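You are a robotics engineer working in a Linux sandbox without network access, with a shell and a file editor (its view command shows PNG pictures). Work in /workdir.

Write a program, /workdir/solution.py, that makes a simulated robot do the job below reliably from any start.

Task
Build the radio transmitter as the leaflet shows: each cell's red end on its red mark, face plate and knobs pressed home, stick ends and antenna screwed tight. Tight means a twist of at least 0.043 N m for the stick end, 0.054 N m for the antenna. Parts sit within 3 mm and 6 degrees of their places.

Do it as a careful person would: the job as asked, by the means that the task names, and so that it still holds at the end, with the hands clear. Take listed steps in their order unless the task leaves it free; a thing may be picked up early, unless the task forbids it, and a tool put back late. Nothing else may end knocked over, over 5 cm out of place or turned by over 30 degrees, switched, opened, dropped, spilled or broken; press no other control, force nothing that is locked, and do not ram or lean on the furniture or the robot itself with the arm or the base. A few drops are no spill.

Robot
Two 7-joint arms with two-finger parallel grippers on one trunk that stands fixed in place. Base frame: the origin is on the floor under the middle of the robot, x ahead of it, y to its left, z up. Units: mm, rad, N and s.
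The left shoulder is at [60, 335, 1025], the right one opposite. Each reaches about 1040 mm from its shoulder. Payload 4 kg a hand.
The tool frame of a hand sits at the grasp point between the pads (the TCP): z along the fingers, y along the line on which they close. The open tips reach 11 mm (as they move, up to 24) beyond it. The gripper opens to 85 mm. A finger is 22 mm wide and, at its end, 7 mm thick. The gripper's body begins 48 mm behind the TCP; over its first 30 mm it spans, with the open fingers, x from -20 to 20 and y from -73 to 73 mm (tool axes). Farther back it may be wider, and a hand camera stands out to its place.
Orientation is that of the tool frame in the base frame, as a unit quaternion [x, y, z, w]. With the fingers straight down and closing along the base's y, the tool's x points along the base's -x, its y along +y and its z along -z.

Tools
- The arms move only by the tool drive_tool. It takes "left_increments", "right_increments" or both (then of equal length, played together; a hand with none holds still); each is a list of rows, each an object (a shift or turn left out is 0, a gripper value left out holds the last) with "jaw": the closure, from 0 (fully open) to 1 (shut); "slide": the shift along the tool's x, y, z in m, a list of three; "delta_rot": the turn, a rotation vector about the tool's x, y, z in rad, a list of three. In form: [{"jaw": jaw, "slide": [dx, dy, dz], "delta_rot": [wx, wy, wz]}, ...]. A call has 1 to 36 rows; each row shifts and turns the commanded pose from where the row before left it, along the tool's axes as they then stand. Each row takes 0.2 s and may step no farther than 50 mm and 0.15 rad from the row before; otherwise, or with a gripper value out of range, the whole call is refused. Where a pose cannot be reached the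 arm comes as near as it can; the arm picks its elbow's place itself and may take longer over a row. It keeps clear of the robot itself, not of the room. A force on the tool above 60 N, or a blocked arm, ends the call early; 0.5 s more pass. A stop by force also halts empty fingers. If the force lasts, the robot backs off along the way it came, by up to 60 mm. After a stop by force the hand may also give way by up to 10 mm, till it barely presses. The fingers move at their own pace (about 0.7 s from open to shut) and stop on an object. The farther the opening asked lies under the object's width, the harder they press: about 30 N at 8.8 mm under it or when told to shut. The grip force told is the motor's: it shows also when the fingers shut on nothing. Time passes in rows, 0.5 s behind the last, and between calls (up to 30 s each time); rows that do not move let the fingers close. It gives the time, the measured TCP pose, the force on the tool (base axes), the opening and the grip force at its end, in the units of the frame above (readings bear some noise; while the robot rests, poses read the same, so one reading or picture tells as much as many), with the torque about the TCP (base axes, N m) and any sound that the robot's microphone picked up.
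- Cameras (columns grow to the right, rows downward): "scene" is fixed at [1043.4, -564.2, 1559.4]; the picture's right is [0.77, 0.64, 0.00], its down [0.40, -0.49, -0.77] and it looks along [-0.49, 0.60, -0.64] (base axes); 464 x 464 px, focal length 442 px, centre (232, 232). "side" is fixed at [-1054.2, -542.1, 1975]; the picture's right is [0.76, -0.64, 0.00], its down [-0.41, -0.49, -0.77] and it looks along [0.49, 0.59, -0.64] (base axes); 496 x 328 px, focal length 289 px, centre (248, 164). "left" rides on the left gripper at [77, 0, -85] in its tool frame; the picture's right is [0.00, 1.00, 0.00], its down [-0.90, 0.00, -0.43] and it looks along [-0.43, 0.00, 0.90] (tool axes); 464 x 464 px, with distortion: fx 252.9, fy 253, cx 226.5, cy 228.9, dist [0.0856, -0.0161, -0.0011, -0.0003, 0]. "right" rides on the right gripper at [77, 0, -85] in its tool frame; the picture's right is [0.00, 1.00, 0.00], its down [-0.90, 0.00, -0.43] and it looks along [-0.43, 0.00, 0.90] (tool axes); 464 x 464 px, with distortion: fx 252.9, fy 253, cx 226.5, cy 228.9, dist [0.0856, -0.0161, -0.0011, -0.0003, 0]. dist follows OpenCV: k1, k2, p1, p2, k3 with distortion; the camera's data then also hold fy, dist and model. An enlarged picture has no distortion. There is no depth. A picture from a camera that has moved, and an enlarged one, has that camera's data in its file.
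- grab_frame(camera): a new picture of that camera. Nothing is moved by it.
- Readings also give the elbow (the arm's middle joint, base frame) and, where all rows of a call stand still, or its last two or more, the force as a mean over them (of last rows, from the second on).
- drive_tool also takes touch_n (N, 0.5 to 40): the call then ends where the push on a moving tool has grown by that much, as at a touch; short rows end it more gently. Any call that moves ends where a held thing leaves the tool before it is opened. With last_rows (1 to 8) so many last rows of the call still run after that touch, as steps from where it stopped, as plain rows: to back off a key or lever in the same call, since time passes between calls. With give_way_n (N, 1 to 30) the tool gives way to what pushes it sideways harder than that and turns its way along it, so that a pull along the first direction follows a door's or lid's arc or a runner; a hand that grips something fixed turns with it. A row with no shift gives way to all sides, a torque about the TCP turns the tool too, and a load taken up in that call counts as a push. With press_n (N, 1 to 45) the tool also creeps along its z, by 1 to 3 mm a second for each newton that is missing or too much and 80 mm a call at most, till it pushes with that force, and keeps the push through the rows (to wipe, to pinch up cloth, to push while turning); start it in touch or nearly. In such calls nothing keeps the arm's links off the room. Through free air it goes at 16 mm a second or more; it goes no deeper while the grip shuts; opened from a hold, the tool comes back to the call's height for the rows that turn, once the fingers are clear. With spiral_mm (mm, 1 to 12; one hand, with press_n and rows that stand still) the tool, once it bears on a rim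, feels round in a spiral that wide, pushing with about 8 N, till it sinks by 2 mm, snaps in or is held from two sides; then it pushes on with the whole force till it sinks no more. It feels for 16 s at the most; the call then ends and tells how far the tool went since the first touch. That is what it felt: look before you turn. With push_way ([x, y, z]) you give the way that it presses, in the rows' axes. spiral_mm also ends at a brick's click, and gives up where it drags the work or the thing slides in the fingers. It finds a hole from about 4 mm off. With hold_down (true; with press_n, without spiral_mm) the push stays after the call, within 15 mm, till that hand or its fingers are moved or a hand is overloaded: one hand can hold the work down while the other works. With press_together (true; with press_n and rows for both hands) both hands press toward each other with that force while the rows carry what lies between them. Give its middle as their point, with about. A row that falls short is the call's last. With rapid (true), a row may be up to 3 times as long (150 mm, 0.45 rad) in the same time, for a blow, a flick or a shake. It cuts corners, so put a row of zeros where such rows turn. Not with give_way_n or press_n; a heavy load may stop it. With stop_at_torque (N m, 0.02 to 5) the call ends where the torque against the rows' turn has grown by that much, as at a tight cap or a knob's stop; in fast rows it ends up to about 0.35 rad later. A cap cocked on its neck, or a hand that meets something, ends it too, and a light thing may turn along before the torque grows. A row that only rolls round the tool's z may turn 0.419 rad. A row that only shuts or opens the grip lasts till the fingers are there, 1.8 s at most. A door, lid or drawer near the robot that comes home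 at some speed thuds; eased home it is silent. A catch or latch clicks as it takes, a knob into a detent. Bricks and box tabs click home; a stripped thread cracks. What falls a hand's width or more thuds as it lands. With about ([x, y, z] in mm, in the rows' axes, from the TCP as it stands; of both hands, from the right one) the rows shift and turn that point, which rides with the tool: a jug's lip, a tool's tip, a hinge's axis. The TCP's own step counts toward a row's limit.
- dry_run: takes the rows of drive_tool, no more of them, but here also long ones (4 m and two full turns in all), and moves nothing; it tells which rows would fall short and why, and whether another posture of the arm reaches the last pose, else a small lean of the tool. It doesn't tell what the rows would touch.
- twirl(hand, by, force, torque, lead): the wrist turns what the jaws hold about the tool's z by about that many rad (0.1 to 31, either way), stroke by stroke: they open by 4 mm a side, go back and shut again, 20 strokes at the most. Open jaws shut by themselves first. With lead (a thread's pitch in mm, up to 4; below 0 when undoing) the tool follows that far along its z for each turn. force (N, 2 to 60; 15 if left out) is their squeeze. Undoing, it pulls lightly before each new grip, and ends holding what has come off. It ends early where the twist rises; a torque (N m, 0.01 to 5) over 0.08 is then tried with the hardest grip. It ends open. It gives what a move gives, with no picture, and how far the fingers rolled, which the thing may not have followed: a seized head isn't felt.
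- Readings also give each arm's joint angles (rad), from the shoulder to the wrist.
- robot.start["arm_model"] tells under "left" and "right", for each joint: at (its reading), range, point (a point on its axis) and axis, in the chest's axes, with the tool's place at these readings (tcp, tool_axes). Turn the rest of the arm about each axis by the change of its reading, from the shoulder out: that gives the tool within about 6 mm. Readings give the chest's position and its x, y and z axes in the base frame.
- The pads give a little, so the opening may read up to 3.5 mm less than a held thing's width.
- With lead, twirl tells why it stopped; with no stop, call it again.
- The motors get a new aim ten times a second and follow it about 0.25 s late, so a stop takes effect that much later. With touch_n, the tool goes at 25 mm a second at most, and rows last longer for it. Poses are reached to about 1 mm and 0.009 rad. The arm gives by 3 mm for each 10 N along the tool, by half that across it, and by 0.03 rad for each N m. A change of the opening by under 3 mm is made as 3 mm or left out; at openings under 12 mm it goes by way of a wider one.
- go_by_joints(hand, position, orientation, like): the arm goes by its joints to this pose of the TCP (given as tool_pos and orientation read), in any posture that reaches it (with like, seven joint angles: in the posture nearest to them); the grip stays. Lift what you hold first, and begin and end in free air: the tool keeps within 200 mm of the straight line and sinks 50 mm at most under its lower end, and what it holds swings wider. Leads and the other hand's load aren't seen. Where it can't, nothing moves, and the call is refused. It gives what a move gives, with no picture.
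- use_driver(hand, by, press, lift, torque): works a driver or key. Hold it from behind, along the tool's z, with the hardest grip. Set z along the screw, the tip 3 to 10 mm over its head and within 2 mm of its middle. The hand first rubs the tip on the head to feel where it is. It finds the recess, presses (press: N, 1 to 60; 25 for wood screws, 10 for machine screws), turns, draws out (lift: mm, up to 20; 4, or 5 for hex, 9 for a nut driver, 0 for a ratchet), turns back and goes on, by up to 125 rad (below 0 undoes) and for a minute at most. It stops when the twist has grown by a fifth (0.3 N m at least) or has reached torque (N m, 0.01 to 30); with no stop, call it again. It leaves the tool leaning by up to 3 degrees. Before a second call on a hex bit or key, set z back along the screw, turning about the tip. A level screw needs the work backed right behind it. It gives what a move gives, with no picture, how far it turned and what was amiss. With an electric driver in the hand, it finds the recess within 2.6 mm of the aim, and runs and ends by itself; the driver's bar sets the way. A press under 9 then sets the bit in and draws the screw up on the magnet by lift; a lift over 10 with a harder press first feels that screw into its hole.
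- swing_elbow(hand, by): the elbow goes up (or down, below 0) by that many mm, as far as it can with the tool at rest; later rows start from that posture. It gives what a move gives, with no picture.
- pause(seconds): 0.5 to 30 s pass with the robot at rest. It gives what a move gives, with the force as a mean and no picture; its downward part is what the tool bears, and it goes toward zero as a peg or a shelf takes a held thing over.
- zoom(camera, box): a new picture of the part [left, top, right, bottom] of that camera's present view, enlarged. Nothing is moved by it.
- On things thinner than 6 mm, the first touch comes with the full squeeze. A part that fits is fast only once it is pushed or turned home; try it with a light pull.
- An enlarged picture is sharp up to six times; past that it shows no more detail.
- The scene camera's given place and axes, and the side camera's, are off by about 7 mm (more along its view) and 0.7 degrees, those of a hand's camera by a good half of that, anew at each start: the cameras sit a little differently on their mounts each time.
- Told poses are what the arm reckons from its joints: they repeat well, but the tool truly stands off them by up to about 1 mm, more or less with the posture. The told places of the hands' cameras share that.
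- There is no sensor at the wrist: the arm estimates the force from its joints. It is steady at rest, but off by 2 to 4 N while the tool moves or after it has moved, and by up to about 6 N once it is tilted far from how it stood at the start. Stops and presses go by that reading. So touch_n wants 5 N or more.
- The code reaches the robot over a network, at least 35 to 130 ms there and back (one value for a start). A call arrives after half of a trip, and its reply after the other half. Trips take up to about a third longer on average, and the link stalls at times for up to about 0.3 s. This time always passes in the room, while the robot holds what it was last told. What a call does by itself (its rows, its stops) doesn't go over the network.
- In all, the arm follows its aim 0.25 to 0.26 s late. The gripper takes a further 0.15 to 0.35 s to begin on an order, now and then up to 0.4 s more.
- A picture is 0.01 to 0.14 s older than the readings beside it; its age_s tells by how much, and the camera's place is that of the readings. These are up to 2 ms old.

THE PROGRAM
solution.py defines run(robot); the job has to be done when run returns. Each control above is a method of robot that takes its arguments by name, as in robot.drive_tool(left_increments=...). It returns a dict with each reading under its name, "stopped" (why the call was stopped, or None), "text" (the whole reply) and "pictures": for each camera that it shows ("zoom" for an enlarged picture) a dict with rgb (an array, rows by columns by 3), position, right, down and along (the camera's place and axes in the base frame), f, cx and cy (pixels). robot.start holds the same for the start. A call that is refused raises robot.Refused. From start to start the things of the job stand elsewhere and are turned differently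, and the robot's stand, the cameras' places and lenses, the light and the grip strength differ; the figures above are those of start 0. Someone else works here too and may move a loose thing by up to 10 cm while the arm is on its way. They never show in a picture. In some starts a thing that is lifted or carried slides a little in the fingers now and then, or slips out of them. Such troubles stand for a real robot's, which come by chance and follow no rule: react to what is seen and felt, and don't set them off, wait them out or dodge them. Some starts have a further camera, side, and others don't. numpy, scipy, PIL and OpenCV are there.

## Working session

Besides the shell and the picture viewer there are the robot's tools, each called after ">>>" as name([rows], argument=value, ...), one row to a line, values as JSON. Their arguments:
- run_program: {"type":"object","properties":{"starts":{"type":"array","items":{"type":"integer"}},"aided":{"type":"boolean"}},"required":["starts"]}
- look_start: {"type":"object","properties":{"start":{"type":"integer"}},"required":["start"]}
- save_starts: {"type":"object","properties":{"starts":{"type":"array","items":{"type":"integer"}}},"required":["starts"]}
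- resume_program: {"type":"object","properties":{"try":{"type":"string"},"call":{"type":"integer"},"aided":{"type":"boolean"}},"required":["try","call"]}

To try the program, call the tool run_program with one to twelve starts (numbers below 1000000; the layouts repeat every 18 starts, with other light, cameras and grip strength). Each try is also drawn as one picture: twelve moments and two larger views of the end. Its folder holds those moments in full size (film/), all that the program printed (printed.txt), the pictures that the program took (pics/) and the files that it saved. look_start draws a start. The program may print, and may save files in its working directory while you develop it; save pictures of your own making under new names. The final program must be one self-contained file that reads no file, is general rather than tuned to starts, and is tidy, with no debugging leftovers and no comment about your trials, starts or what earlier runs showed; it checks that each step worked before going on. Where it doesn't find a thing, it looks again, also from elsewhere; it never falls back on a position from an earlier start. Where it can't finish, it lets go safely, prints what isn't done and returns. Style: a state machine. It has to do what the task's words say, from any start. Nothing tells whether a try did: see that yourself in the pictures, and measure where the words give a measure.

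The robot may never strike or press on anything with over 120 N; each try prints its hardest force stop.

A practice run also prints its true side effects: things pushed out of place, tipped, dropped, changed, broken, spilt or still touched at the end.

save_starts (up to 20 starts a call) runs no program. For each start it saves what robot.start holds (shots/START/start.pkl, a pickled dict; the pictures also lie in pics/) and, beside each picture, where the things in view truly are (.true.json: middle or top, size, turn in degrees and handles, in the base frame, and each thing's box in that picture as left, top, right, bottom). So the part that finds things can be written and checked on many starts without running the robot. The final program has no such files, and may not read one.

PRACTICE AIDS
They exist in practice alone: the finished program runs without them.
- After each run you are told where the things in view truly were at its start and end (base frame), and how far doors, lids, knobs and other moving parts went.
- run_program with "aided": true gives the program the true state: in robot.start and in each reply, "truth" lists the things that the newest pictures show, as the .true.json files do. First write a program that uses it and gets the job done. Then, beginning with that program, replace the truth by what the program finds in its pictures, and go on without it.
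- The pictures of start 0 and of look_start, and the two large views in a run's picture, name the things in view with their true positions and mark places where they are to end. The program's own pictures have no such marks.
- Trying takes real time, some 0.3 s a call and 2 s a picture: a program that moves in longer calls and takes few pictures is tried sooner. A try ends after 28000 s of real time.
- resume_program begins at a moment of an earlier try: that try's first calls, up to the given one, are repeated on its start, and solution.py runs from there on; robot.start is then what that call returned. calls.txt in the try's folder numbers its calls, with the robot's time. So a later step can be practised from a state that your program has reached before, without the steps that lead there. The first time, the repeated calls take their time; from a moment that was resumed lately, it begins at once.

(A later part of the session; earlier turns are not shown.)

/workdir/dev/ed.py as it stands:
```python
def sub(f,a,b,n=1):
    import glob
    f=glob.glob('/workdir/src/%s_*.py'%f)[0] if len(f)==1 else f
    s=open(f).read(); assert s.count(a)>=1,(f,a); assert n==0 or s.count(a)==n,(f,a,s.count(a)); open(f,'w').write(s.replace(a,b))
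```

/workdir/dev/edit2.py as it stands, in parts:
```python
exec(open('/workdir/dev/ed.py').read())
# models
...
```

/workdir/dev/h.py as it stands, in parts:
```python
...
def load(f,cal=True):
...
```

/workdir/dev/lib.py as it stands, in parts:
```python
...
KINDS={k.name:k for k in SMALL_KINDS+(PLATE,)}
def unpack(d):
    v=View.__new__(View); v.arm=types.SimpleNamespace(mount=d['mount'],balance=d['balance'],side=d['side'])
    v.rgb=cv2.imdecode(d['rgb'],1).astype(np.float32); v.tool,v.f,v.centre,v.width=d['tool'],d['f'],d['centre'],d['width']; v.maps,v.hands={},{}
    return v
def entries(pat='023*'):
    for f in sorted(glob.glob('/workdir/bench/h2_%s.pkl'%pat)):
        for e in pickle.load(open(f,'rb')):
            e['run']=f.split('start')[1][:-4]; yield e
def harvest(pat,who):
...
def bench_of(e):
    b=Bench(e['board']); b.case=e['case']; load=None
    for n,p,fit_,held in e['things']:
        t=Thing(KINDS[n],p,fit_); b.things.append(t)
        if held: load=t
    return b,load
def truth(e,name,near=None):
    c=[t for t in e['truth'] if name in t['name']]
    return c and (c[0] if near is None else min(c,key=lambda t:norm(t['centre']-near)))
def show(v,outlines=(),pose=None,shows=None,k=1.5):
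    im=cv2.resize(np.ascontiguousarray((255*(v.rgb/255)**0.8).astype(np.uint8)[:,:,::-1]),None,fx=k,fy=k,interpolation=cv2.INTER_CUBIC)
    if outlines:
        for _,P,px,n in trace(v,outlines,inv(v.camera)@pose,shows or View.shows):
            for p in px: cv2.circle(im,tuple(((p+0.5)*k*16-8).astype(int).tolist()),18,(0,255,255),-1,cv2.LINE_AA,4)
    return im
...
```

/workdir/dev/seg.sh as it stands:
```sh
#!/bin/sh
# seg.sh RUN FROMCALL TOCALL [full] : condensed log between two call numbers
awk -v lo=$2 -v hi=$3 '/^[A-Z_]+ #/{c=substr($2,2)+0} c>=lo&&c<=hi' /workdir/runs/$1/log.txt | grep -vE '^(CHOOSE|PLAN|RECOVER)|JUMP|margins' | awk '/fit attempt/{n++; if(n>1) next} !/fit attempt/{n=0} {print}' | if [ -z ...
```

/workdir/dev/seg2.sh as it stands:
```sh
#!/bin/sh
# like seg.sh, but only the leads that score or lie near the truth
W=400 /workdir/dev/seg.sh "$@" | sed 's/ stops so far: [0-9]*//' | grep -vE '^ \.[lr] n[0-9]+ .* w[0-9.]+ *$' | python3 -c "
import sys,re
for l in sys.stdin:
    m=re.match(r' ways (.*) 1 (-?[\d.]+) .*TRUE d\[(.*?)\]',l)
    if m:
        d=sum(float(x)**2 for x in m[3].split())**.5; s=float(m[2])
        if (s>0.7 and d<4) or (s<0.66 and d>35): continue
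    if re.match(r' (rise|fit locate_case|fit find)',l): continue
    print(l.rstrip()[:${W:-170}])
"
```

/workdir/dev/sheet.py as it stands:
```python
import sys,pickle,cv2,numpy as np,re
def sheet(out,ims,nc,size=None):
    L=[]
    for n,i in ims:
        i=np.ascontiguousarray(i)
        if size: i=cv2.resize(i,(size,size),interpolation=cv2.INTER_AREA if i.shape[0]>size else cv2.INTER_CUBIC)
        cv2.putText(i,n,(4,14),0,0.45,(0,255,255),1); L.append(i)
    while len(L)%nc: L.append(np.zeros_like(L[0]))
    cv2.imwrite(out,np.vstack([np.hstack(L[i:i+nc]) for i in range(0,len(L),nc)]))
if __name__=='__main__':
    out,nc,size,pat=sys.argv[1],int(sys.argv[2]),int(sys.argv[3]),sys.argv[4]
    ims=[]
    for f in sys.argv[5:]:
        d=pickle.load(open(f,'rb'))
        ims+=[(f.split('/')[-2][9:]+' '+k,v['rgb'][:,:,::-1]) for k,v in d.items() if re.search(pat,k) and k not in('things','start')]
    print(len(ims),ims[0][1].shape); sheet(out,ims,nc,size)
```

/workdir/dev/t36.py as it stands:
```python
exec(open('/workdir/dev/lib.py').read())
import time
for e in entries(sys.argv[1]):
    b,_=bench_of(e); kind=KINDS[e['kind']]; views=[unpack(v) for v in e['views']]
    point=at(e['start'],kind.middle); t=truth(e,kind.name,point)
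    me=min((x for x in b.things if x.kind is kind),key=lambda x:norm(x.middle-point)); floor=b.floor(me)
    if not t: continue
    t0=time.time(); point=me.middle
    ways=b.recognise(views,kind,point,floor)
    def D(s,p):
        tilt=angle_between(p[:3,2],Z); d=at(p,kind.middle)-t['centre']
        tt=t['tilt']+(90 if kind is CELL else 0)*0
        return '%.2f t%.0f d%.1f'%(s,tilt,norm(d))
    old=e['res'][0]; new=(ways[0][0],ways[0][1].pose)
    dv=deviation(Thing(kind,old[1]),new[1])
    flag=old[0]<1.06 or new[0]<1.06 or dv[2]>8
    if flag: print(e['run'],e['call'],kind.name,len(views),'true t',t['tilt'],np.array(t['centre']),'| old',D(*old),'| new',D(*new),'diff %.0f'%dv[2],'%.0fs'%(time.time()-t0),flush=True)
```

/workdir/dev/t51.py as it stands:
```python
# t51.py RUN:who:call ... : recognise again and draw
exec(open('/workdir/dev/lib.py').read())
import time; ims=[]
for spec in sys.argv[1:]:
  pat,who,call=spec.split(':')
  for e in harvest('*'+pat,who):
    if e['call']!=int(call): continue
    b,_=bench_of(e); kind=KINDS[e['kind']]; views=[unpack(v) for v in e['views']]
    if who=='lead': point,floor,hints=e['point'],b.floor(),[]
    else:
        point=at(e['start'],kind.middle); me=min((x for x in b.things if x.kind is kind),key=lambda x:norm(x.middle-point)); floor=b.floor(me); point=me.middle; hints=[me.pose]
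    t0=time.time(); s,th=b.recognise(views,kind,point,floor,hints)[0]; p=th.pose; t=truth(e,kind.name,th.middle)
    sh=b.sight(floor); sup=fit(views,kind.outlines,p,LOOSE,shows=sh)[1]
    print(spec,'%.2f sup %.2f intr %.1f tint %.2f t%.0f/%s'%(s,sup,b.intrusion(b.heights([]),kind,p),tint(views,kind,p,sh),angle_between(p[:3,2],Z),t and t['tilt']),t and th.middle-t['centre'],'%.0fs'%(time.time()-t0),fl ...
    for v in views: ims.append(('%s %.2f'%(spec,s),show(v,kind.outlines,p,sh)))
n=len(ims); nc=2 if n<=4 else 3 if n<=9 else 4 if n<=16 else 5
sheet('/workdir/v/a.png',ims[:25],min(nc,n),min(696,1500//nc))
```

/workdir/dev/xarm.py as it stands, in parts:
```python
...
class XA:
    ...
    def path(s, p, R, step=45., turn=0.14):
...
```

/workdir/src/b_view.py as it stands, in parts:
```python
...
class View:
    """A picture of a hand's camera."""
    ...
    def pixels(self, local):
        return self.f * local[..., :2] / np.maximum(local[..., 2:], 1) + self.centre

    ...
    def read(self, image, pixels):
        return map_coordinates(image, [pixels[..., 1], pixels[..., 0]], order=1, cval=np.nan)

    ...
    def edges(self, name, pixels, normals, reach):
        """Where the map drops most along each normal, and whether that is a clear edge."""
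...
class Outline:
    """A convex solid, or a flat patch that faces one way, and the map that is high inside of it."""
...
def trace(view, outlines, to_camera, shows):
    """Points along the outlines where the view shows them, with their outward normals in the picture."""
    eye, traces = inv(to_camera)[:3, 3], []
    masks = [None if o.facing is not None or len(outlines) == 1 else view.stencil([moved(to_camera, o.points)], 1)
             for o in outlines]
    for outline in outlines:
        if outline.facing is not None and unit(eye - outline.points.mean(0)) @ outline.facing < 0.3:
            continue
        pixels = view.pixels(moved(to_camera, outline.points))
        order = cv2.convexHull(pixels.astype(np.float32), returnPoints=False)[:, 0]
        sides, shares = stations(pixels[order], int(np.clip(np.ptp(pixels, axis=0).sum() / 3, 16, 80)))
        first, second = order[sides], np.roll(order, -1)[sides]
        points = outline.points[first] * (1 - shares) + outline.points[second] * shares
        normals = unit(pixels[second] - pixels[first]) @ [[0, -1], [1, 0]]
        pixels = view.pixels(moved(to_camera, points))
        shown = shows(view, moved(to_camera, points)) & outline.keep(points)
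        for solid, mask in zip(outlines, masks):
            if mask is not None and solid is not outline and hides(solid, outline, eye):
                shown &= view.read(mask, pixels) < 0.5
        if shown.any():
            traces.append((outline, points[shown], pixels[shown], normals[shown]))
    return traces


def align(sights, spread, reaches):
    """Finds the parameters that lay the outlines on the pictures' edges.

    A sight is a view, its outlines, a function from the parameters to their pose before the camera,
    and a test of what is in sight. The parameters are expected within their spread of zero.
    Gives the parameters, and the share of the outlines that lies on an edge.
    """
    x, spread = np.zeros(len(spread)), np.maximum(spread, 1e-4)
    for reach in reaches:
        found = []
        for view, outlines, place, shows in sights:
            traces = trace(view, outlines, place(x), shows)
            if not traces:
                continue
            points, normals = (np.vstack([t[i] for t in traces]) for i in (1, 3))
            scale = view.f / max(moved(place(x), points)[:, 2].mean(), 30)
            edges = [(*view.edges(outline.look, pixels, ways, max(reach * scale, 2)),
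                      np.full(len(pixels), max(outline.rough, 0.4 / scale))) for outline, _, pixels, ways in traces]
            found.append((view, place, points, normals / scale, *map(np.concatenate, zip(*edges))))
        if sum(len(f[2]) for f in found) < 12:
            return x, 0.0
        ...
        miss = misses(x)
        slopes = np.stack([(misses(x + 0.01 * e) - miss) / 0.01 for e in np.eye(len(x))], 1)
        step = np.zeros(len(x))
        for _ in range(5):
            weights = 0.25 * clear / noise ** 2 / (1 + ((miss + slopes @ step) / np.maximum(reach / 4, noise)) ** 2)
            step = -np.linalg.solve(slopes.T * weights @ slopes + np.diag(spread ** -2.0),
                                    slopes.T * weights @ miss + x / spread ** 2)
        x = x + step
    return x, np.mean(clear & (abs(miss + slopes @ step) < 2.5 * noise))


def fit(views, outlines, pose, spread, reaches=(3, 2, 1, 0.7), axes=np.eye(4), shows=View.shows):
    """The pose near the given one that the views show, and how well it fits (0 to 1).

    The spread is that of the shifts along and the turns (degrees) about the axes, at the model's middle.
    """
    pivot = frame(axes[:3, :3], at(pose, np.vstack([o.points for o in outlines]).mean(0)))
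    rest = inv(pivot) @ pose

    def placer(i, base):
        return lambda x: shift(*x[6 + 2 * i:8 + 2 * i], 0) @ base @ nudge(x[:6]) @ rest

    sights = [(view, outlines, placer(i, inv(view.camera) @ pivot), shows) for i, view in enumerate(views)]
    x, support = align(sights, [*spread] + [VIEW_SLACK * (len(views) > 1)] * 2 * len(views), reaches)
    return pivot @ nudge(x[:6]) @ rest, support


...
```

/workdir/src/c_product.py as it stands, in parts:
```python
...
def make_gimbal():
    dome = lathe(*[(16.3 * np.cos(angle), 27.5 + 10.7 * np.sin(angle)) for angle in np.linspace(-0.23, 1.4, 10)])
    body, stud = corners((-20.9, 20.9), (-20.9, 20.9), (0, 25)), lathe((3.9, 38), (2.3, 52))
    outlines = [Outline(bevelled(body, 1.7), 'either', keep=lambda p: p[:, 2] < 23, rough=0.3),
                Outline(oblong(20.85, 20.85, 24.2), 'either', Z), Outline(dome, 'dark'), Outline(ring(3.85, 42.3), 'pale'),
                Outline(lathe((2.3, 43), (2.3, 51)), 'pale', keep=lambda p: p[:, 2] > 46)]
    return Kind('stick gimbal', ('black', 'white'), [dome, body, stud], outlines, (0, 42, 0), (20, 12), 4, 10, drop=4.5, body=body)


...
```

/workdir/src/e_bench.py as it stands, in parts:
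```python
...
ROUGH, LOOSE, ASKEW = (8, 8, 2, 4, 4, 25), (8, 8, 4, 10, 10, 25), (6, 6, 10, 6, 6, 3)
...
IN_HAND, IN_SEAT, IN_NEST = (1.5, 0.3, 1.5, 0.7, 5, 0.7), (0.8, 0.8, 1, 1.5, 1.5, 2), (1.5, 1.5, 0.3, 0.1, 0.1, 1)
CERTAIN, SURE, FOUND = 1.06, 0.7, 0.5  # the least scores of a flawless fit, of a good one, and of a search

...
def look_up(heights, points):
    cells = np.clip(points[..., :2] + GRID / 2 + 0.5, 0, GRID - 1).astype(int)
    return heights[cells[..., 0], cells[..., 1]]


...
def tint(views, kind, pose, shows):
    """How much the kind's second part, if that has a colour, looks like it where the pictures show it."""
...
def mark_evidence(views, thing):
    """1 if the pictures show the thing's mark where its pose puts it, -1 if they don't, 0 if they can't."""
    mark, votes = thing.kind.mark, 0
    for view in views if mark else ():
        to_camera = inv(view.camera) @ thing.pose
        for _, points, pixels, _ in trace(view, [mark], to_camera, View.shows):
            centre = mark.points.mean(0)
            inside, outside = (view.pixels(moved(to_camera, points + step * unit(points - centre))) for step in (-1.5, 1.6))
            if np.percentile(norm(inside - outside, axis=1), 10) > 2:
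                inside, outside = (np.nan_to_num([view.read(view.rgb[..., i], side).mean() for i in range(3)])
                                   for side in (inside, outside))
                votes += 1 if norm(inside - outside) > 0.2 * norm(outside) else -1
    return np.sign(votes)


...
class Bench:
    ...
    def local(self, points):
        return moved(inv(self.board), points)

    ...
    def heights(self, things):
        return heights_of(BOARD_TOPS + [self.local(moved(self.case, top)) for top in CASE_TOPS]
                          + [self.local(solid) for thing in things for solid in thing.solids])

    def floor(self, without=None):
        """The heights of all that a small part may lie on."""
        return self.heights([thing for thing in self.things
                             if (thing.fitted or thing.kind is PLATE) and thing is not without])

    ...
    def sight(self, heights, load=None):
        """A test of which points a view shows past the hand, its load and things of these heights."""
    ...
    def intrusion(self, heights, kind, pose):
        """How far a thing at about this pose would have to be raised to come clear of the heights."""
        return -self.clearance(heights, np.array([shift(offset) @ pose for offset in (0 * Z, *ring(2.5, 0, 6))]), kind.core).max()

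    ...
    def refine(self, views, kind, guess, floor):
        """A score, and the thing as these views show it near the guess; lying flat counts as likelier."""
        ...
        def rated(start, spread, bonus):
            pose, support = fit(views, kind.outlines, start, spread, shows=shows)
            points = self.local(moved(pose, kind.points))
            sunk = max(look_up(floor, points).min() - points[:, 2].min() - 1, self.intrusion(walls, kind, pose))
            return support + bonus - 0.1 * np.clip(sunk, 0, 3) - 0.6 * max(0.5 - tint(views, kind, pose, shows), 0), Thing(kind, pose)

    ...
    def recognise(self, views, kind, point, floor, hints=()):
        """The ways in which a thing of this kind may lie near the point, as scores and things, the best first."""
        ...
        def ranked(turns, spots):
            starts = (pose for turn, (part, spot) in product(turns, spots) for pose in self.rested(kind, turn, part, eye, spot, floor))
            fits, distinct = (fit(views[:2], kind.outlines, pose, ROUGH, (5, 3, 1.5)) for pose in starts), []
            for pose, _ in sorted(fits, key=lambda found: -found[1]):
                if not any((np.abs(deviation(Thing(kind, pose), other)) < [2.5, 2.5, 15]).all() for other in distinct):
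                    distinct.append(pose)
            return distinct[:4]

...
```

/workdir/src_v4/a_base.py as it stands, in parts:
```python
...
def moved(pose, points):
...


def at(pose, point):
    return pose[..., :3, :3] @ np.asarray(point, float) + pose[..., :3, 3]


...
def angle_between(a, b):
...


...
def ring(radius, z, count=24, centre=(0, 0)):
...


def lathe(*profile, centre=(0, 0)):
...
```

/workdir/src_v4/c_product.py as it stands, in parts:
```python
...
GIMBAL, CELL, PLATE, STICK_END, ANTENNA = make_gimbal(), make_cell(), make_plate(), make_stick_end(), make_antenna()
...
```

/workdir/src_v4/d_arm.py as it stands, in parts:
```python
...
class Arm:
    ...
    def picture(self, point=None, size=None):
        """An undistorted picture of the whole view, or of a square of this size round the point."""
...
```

View /workdir/v/a.png

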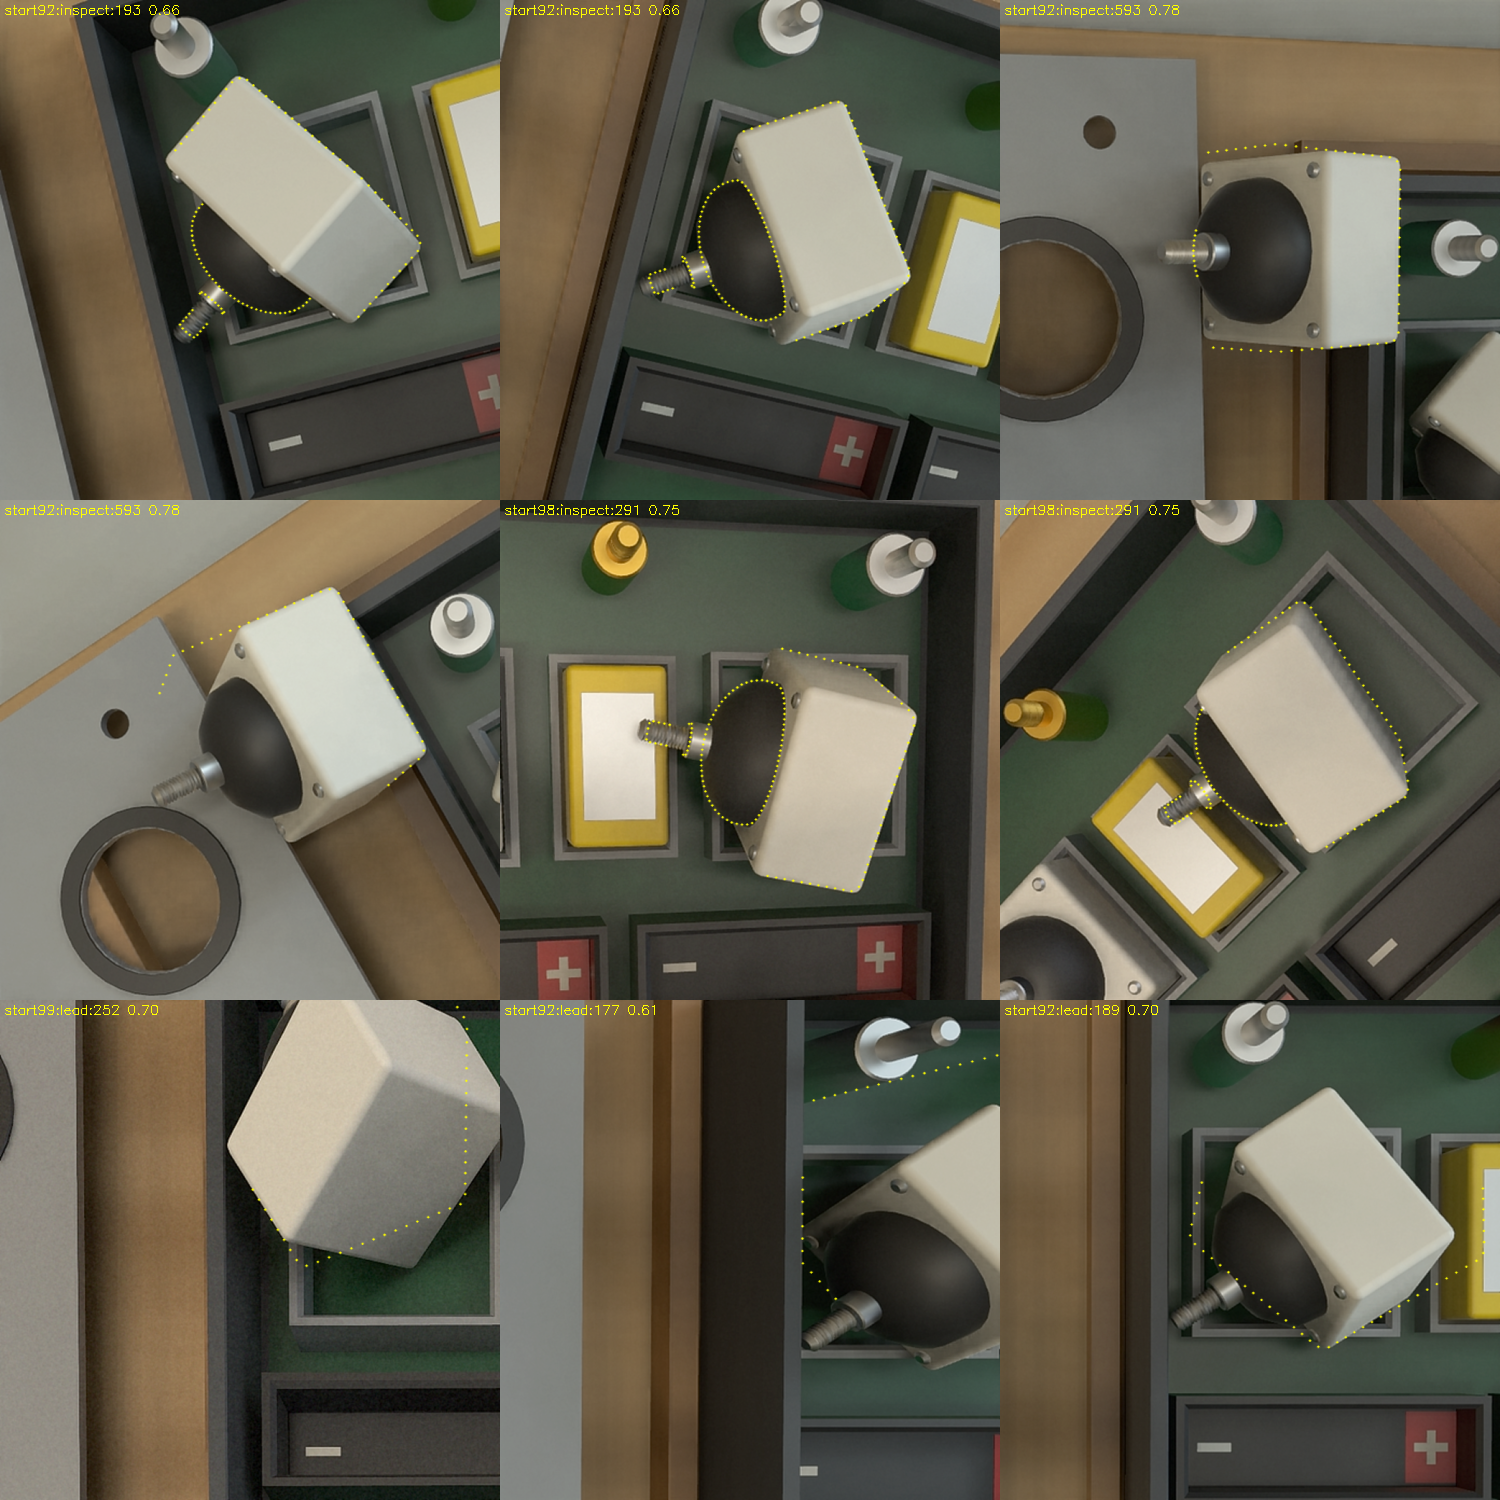

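```bash
cd /workdir; python - <<'EOF'
exec(open('/workdir/dev/ed.py').read())
sub('b','''    """Points along the outlines where the view shows them, with their outward normals in the picture."""
''','''    """Points along the outlines where the view shows them, their outward normals, and how many there are in all."""
''')
sub('b','''        if shown.any():
            traces.append((outline, points[shown], pixels[shown], normals[shown]))
    return traces
''','''        if shown.any():
            traces.append((outline, points[shown], pixels[shown], normals[shown]))
        total += len(points) * (outline.facing is None)
    return traces, total
''')
sub('b',"    eye, traces = inv(to_camera)[:3, 3], []\n","    eye, traces, total = inv(to_camera)[:3, 3], [], 0\n")
sub('b',"def align(sights, spread, reaches):","def align(sights, spread, reaches, least=0):")
sub('b','''    Gives the parameters, and the share of the outlines that lies on an edge.
''','''    Gives the parameters, and the share of the outlines in sight that lies on an edge; what is
    missing from the least share that ought to be in sight counts against that.
''')
sub('b','''        found = []
        for view, outlines, place, shows in sights:
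            traces = trace(view, outlines, place(x), shows)
''','''        found, due = [], 0
        for view, outlines, place, shows in sights:
            traces, total = trace(view, outlines, place(x), shows)
            due += least * total
''')
sub('b',"    return x, np.mean(clear & (abs(miss + slopes @ step) < 2.5 * noise))","    return x, np.sum(clear & (abs(miss + slopes @ step) < 2.5 * noise)) / max(len(clear), due)")
sub('b',"axes=np.eye(4), shows=View.shows):","axes=np.eye(4), shows=View.shows, least=0):")
sub('b',"* 2 * len(views), reaches)","* 2 * len(views), reaches, least)")
sub('e',"in trace(view, [mark], to_camera, View.shows):","in trace(view, [mark], to_camera, View.shows)[0]:")
sub('e',"pose, support = fit(views, kind.outlines, start, spread, shows=shows)","pose, support = fit(views, kind.outlines, start, spread, shows=shows, least=IN_SIGHT)")
sub('e',"ROUGH, (5, 3, 1.5)) for","ROUGH, (5, 3, 1.5), least=IN_SIGHT) for")
sub('e',"CERTAIN, SURE, FOUND =","IN_SIGHT = 0.58  # the share of a loose thing's outline that a picture ought to show\nCERTAIN, SURE, FOUND =")
sub('/workdir/dev/lib.py',"shows or View.shows):","shows or View.shows)[0]:")
EOF
cat > dev/t52.py <<'EOF'
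exec(open('/workdir/dev/lib.py').read())
import itertools
T={}
for e in itertools.chain(harvest('027*','inspect'),entries('i025*'),entries('i026*')):
    kind=KINDS[e['kind']]
    b,_=bench_of(e); views=[unpack(v) for v in e['views']]; s,p=e['res'][0]; t=truth(e,kind.name,at(p,kind.middle))
    ok=bool(t) and norm(t['centre']-at(p,kind.middle))<5 and s>0.6
    me=[x for x in b.things if x.kind is kind and norm(x.middle-at(p,kind.middle))<20]
    sh=b.sight(b.floor(me[0] if me else None)); tr=[trace(v,kind.outlines,inv(v.camera)@p,sh) for v in views]
    v=sum(len(q[1]) for t_,_ in tr for q in t_)/max(sum(n for _,n in tr),1)
    if ok: T.setdefault(kind.name,[]).append(v)
    if ok and v<0.6: print(e['run'],e['call'],kind.name,'%.2f share %.2f t%.0f'%(s,v,angle_between(p[:3,2],Z)))
for k,v in T.items(): print(k,len(v),np.percentile(v,[0,5,25,50,75,95,100]))
EOF
python dev/t52.py & python dev/t51.py start92:inspect:193 start92:inspect:593 start98:inspect:291 start99:lead:252 start92:lead:177 start92:lead:189; wait
```

```text
027_start97 655 stick end 1.13 share 0.53 t180
027_start97 882 stick end 1.08 share 0.53 t0
91 509 stick end 1.12 share 0.53 t180
radio module 29 [1.   1.   1.   1.88 2.   2.   2.  ]
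stick gimbal 55 [0.66 0.85 1.04 1.07 1.11 1.12 1.12]
antenna 10 [0.79 0.79 0.79 0.8  0.8  0.83 0.83]
cell 43 [0.73 0.75 0.77 0.78 0.78 0.78 0.79]
display module 21 [1.5  1.56 2.   2.   2.   2.   2.  ]
face plate 9 [556.  560.8 568.  587.  593.  598.8 602. ]
stick end 53 [0.53 0.6  0.68 0.7  0.71 0.72 0.72]
menu knob 13 [1.94 1.98 2.   2.   2.   2.   2.  ]
trim knob 44 [1.   1.   1.   1.29 1.9  1.92 1.97]
start92:inspect:193 0.66 sup 0.81 intr -0.1 tint 0.97 t92/90 [ 1.35 -0.76 -1.13] 22s
start92:inspect:593 0.77 sup 0.78 intr -6.4 tint 0.86 t60/60 [ 0.86 -0.41 -0.07] 40s
start98:inspect:291 0.73 sup 0.77 intr -1.2 tint 0.91 t91/90 [ 0.06 -0.21 -1.26] 19s
start99:lead:252 0.42 sup 0.45 intr -17.2 tint 0.69 t26/90 [-9.94 -8.17 24.04] 22s
start92:lead:177 0.60 sup 0.57 intr -2.1 tint 0.61 t93/90 [1.85 1.3  3.46] 19s
start92:lead:189 0.70 sup 0.73 intr -2.8 tint 0.90 t89/90 [0.85 0.5  2.04] 20s
```

```bash
cd /workdir; cat > dev/t53.py <<'EOF'
exec(open('/workdir/dev/lib.py').read())
import os; ims=[]
cf='/workdir/bench/g_side.pkl'
if not os.path.exists(cf):
  out=[]
  for spec in 'start92:inspect:193 start98:inspect:291 start99:inspect:310 start99:inspect:335 start92:inspect:463 start95:inspect:171'.split():
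    pat,who,call=spec.split(':')
    for e in harvest('*'+pat,who):
      if e['call']!=int(call): continue
      b,_=bench_of(e); kind=GIMBAL; views=[unpack(v) for v in e['views']]
      point=at(e['start'],kind.middle); me=min((x for x in b.things if x.kind is kind),key=lambda x:norm(x.middle-point)); floor=b.floor(me)
      p=e['res'][0][1] if call!='193' else b.recognise(views,kind,me.middle,floor)[0][1].pose
      out.append((spec,e,p))
  pickle.dump(out,open(cf,'wb'))
for spec,e,p in pickle.load(open(cf,'rb')):
    b,_=bench_of(e); kind=GIMBAL; views=[unpack(v) for v in e['views']]; sh=b.sight(b.floor())
    for i in range(3): p,sup=fit(views,kind.outlines,p,LOOSE,shows=sh); print('%.2f'%sup,end=' ')
    for v in views:
        q,sup=fit([v],kind.outlines,p,(1,1,1,.3,.3,.3),shows=sh); im=show(v,k=2)
        for o,P,px,n in trace(v,kind.outlines,inv(v.camera)@q,sh)[0]:
            sc=v.f/at(inv(v.camera)@q,kind.middle)[2]; ed,cl=v.edges(o.look,px,n,1.5*sc); m=((ed-px)*n).sum(1)/sc
            for a,mm,c in zip(px,m,cl): cv2.circle(im,tuple(((a+0.5)*2*16-8).astype(int).tolist()),34,(255,0,255) if not c else (0,255,0) if abs(mm)<2.5*o.rough else (0,0,255) if mm>0 else (255,128,0),-1,cv2.LINE_AA,4)
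        ims.append(('%s %.2f'%(spec,sup),im[150:780,150:780]))
    print(spec)
sheet('/workdir/v/a.png',ims[:12],4,420)
EOF
python dev/t53.py
```

```text
0.81 0.81 0.81 start92:inspect:193
0.77 0.77 0.77 start98:inspect:291
0.88 0.89 0.90 start99:inspect:310
0.71 0.75 0.70 start99:inspect:335
0.82 0.82 0.82 start92:inspect:463
0.94 0.94 0.94 start95:inspect:171
```

View /workdir/v/a.png

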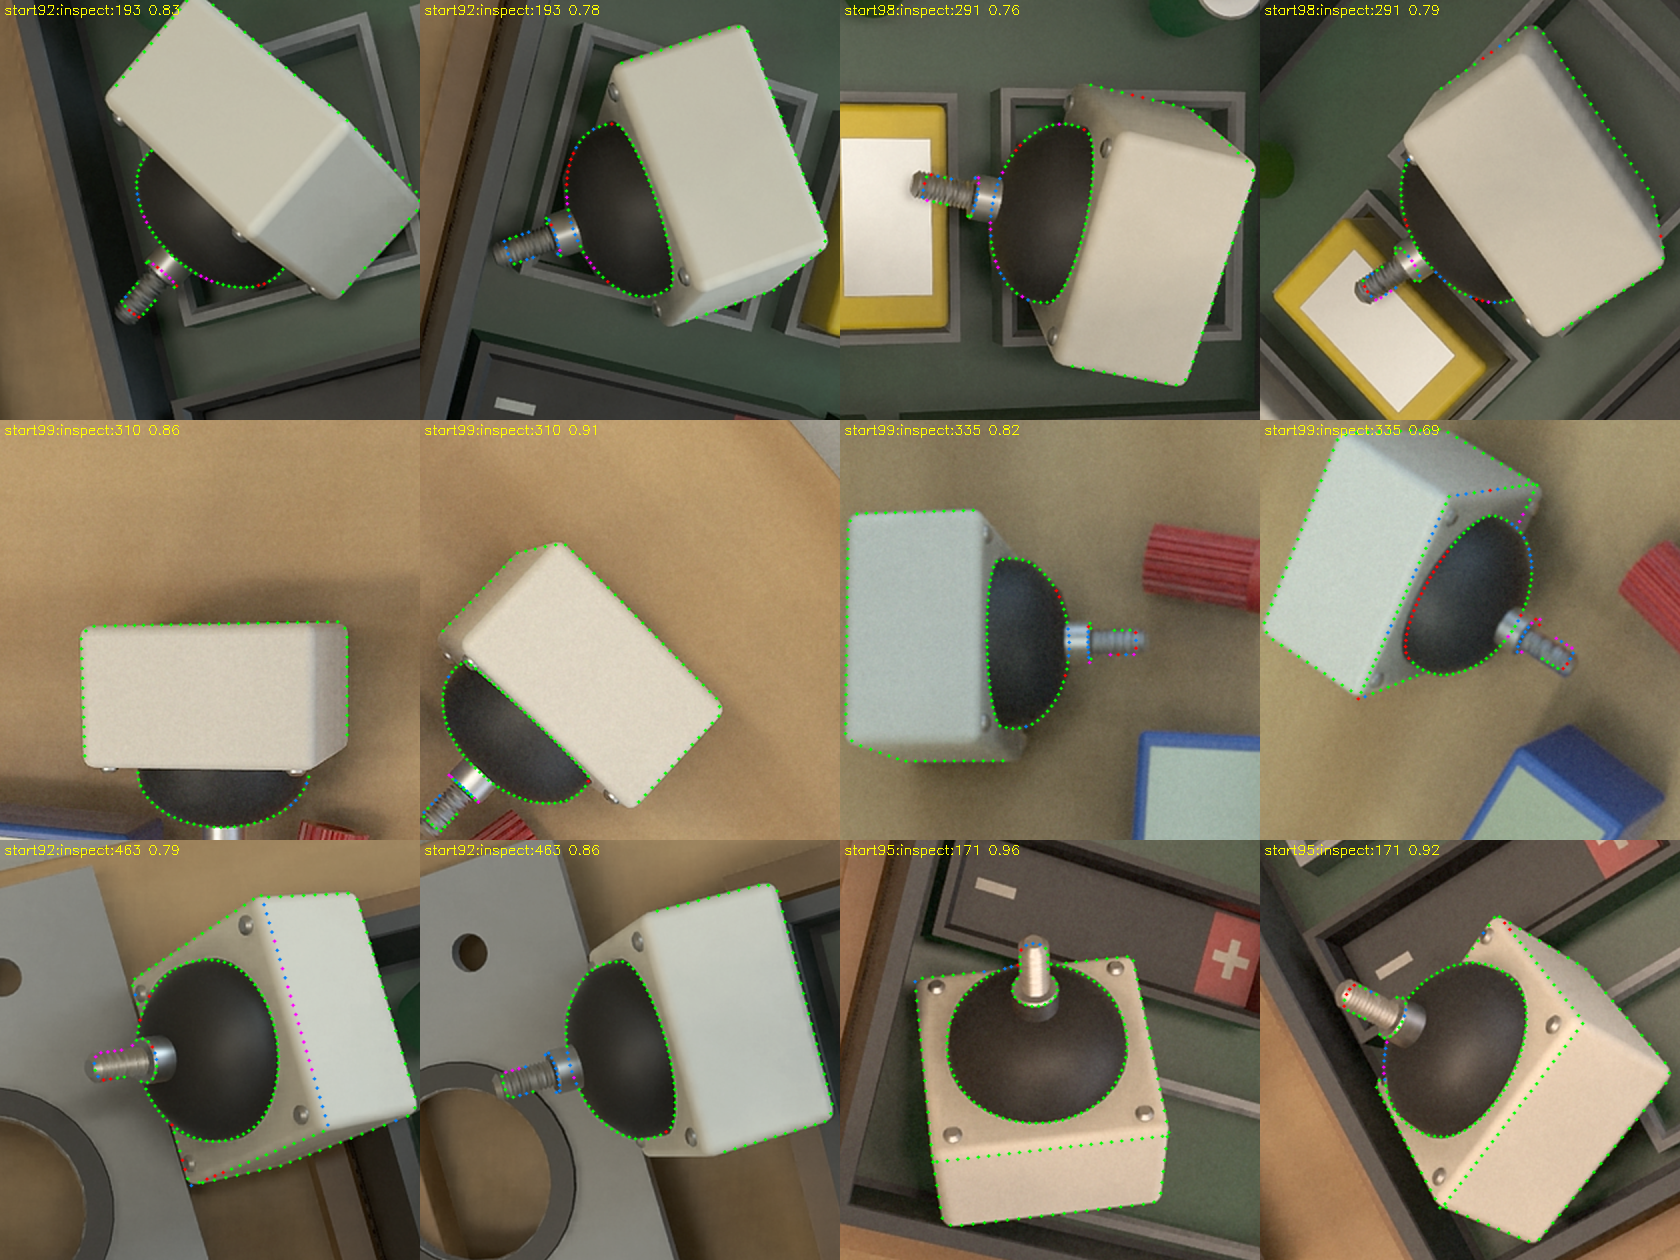

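```bash
cd /workdir; python - <<'EOF'
exec(open('/workdir/dev/ed.py').read())
sub('c',"Outline(ring(3.85, 42.3), 'pale'),","Outline(ring(3.85, 42.3), 'pale', Z),")
sub('c',"Outline(lathe((2.3, 43), (2.3, 51)), 'pale', keep=lambda p: p[:, 2] > 46)]","Outline(lathe((2.3, 43), (2.3, 51)), 'either', keep=lambda p: p[:, 2] > 46, rough=0.35)]")
EOF
python - <<'EOF'
exec(open('/workdir/dev/lib.py').read())
for spec,e,p in pickle.load(open('/workdir/bench/g_side.pkl','rb')):
    b,_=bench_of(e); kind=GIMBAL; views=[unpack(v) for v in e['views']]; floor=b.floor(); sh=b.sight(floor)
    s,t=b.refine(views,kind,p,floor); q=t.pose; points=b.local(moved(q,kind.points))
    print(spec,'%.2f'%s,['%.2f'%fit(views,kind.outlines,p,LOOSE,shows=sh,least=l)[1] for l in (0,IN_SIGHT)],look_up(floor, points).min() - points[:, 2].min() - 1,b.intrusion(b.heights([]),kind,q),tint(views,kind,q,sh))
EOF
```

```text
start92:inspect:193 0.74 ['0.89', '0.89'] 1.4961263426527012 -0.1002308541087551 0.9724835
start98:inspect:291 0.86 ['0.86', '0.86'] -0.12249280309765709 -1.6413247408411067 0.91275275
start99:inspect:310 1.12 ['0.97', '0.97'] -1.0028525917075513 -2.0116417522559225 0.9806983
start99:inspect:335 0.95 ['0.81', '0.81'] -0.9852196357373941 -1.9882140724312087 0.89927876
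start92:inspect:463 0.87 ['0.87', '0.87'] -4.9796479928802455 -6.3416658170108064 0.900924
start95:inspect:171 0.94 ['0.94', '0.94'] -2.045292801480059 -4.156529568800563 0.8997342
```

```bash
cd /workdir; python - <<'EOF'
exec(open('/workdir/dev/ed.py').read())
sub('e','''            points = self.local(moved(pose, kind.points))
            sunk = max(look_up(floor, points).min() - points[:, 2].min() - 1, self.intrusion(walls, kind, pose))
''','''            core = self.local(moved(pose, kind.core))
            sunk = max(look_up(floor, core).min() - core[:, 2].min() + 0.5, self.intrusion(walls, kind, pose))
''')
EOF
(timeout 3000 python dev/t36.py 'i026*' > v/o1.txt 2>&1 &) ; dev/seg2.sh 027_start97 300 400 | head -70
```

```text
INSPECT #321 t584 cell
 ways cell 2 0.77 [666.2 80.8 788.6] y179.5 t90.0 TRUE d[1.2 -5.2 17.6] y-91 t11
 ways cell 2 0.84 [666.4 88.2 788.6] y-176.7 t90.0 TRUE d[1.4 2.2 17.6] y-91 t11
 move cell left w18 gap5.0 c5.4 seat=True lean 0>0 take[666.3 87.5 810.3] put[664.6 5.7 792.5]
PICK #325 t590 cell
 fit pick cell sup 0.62 d[-1.6 0.3 -0.2] r[-0. 0. 0.2] TRUE d[-0.3 2.4 17.4] y-91 t11
 .l n8 [664.2 87.7 809.6] e[-0.5 -0.1 -0.5] a0.2 F[-0.3 0. 0.7] w27.6 touch=7
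 SETBACK the fingers did not close on the cell
INSPECT #331 t604 cell
 ways cell 2 0.84 [663.3 85.9 788.6] y-174.3 t90.0 TRUE d[-1.7 -0.1 17.6] y-91 t11
 ways cell 2 0.84 [663.3 85.9 788.6] y179.2 t90.0 TRUE d[-1.7 -0.1 17.6] y-91 t11
 move cell left w18 gap5.0 c5.4 seat=True lean 0>0 take[663.3 85.2 810.3] put[664.6 5.7 792.5]
PICK #335 t609 cell
 fit pick cell sup 0.80 d[1.8 -3.2 -0.3] r[-0. 0. 0.3] TRUE d[0.1 -3.3 17.3] y-91 t11
 .l n8 [665.7 82.1 809.8] e[0.6 0.1 -0.2] a0.2 F[-0.7 0.4 -0.6] w28.3 touch=7
 SETBACK the fingers did not close on the cell
INSPECT #341 t627 cell
 ways cell 2 0.56 [665. 82.5 788.7] y179.6 t90.0 TRUE d[-0. -3.5 17.7] y-91 t11
 ways cell 2 0.65 [665. 87.5 771.7] y-13.9 t87.6 TRUE d[0. 1.5 0.7] y-91 t11
 SETBACK the cell is not where it was
SURVEY #345 t633 cell
 ways display module 1 0.55 [713.4 -201.2 764.8] y78.5 t0.0 TRUE d[-5.6 23.8 -0.2] y-12 t0
 ways cell 1 1.00 [651.5 -15.6 794.4] y-138.8 t65.5 TRUE d[1.5 -1.6 10.4] y-124 t35
INSPECT #387 t678 cell
 ways cell 2 0.75 [649.3 -14.4 795. ] y-143.3 t66.0 TRUE d[-0.7 -0.4 11. ] y-124 t35
 ways cell 2 0.88 [650.4 -12.6 786.6] y-113.5 t71.0 TRUE d[0.4 1.4 2.6] y-124 t35
 move cell left w18 gap5.0 c6.0 seat=True lean 19>0 take[654.1 -7. 808.3] put[664.6 5.7 793.5]
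PICK #391 t685 cell
 fit pick cell sup 0.93 d[0.8 -0.8 0.3] r[0. -0. -0.] TRUE d[1.2 0.6 2.9] y-124 t35
 .l n10 [654.3 -8.3 808.1] e[-0.6 -0.5 -0.4] a0.2 F[-0.6 -0.7 0.3] w27.6 touch=7
CARRY #397 t701 cell
 fit attempt cell sup 0.66 d[-0.1 -1.5 0.1] r[-2.6 0. 0.3] TRUE d[0.3 -1.8 2.6] y-90 t31
INSERT #400 t705 cell
 .l n7 [663.9 4.8 797.5] e[-0.6 -1. -2. ] a0.5 F[-0.5 -1.1 -0.9] w17.3 touch=6
```

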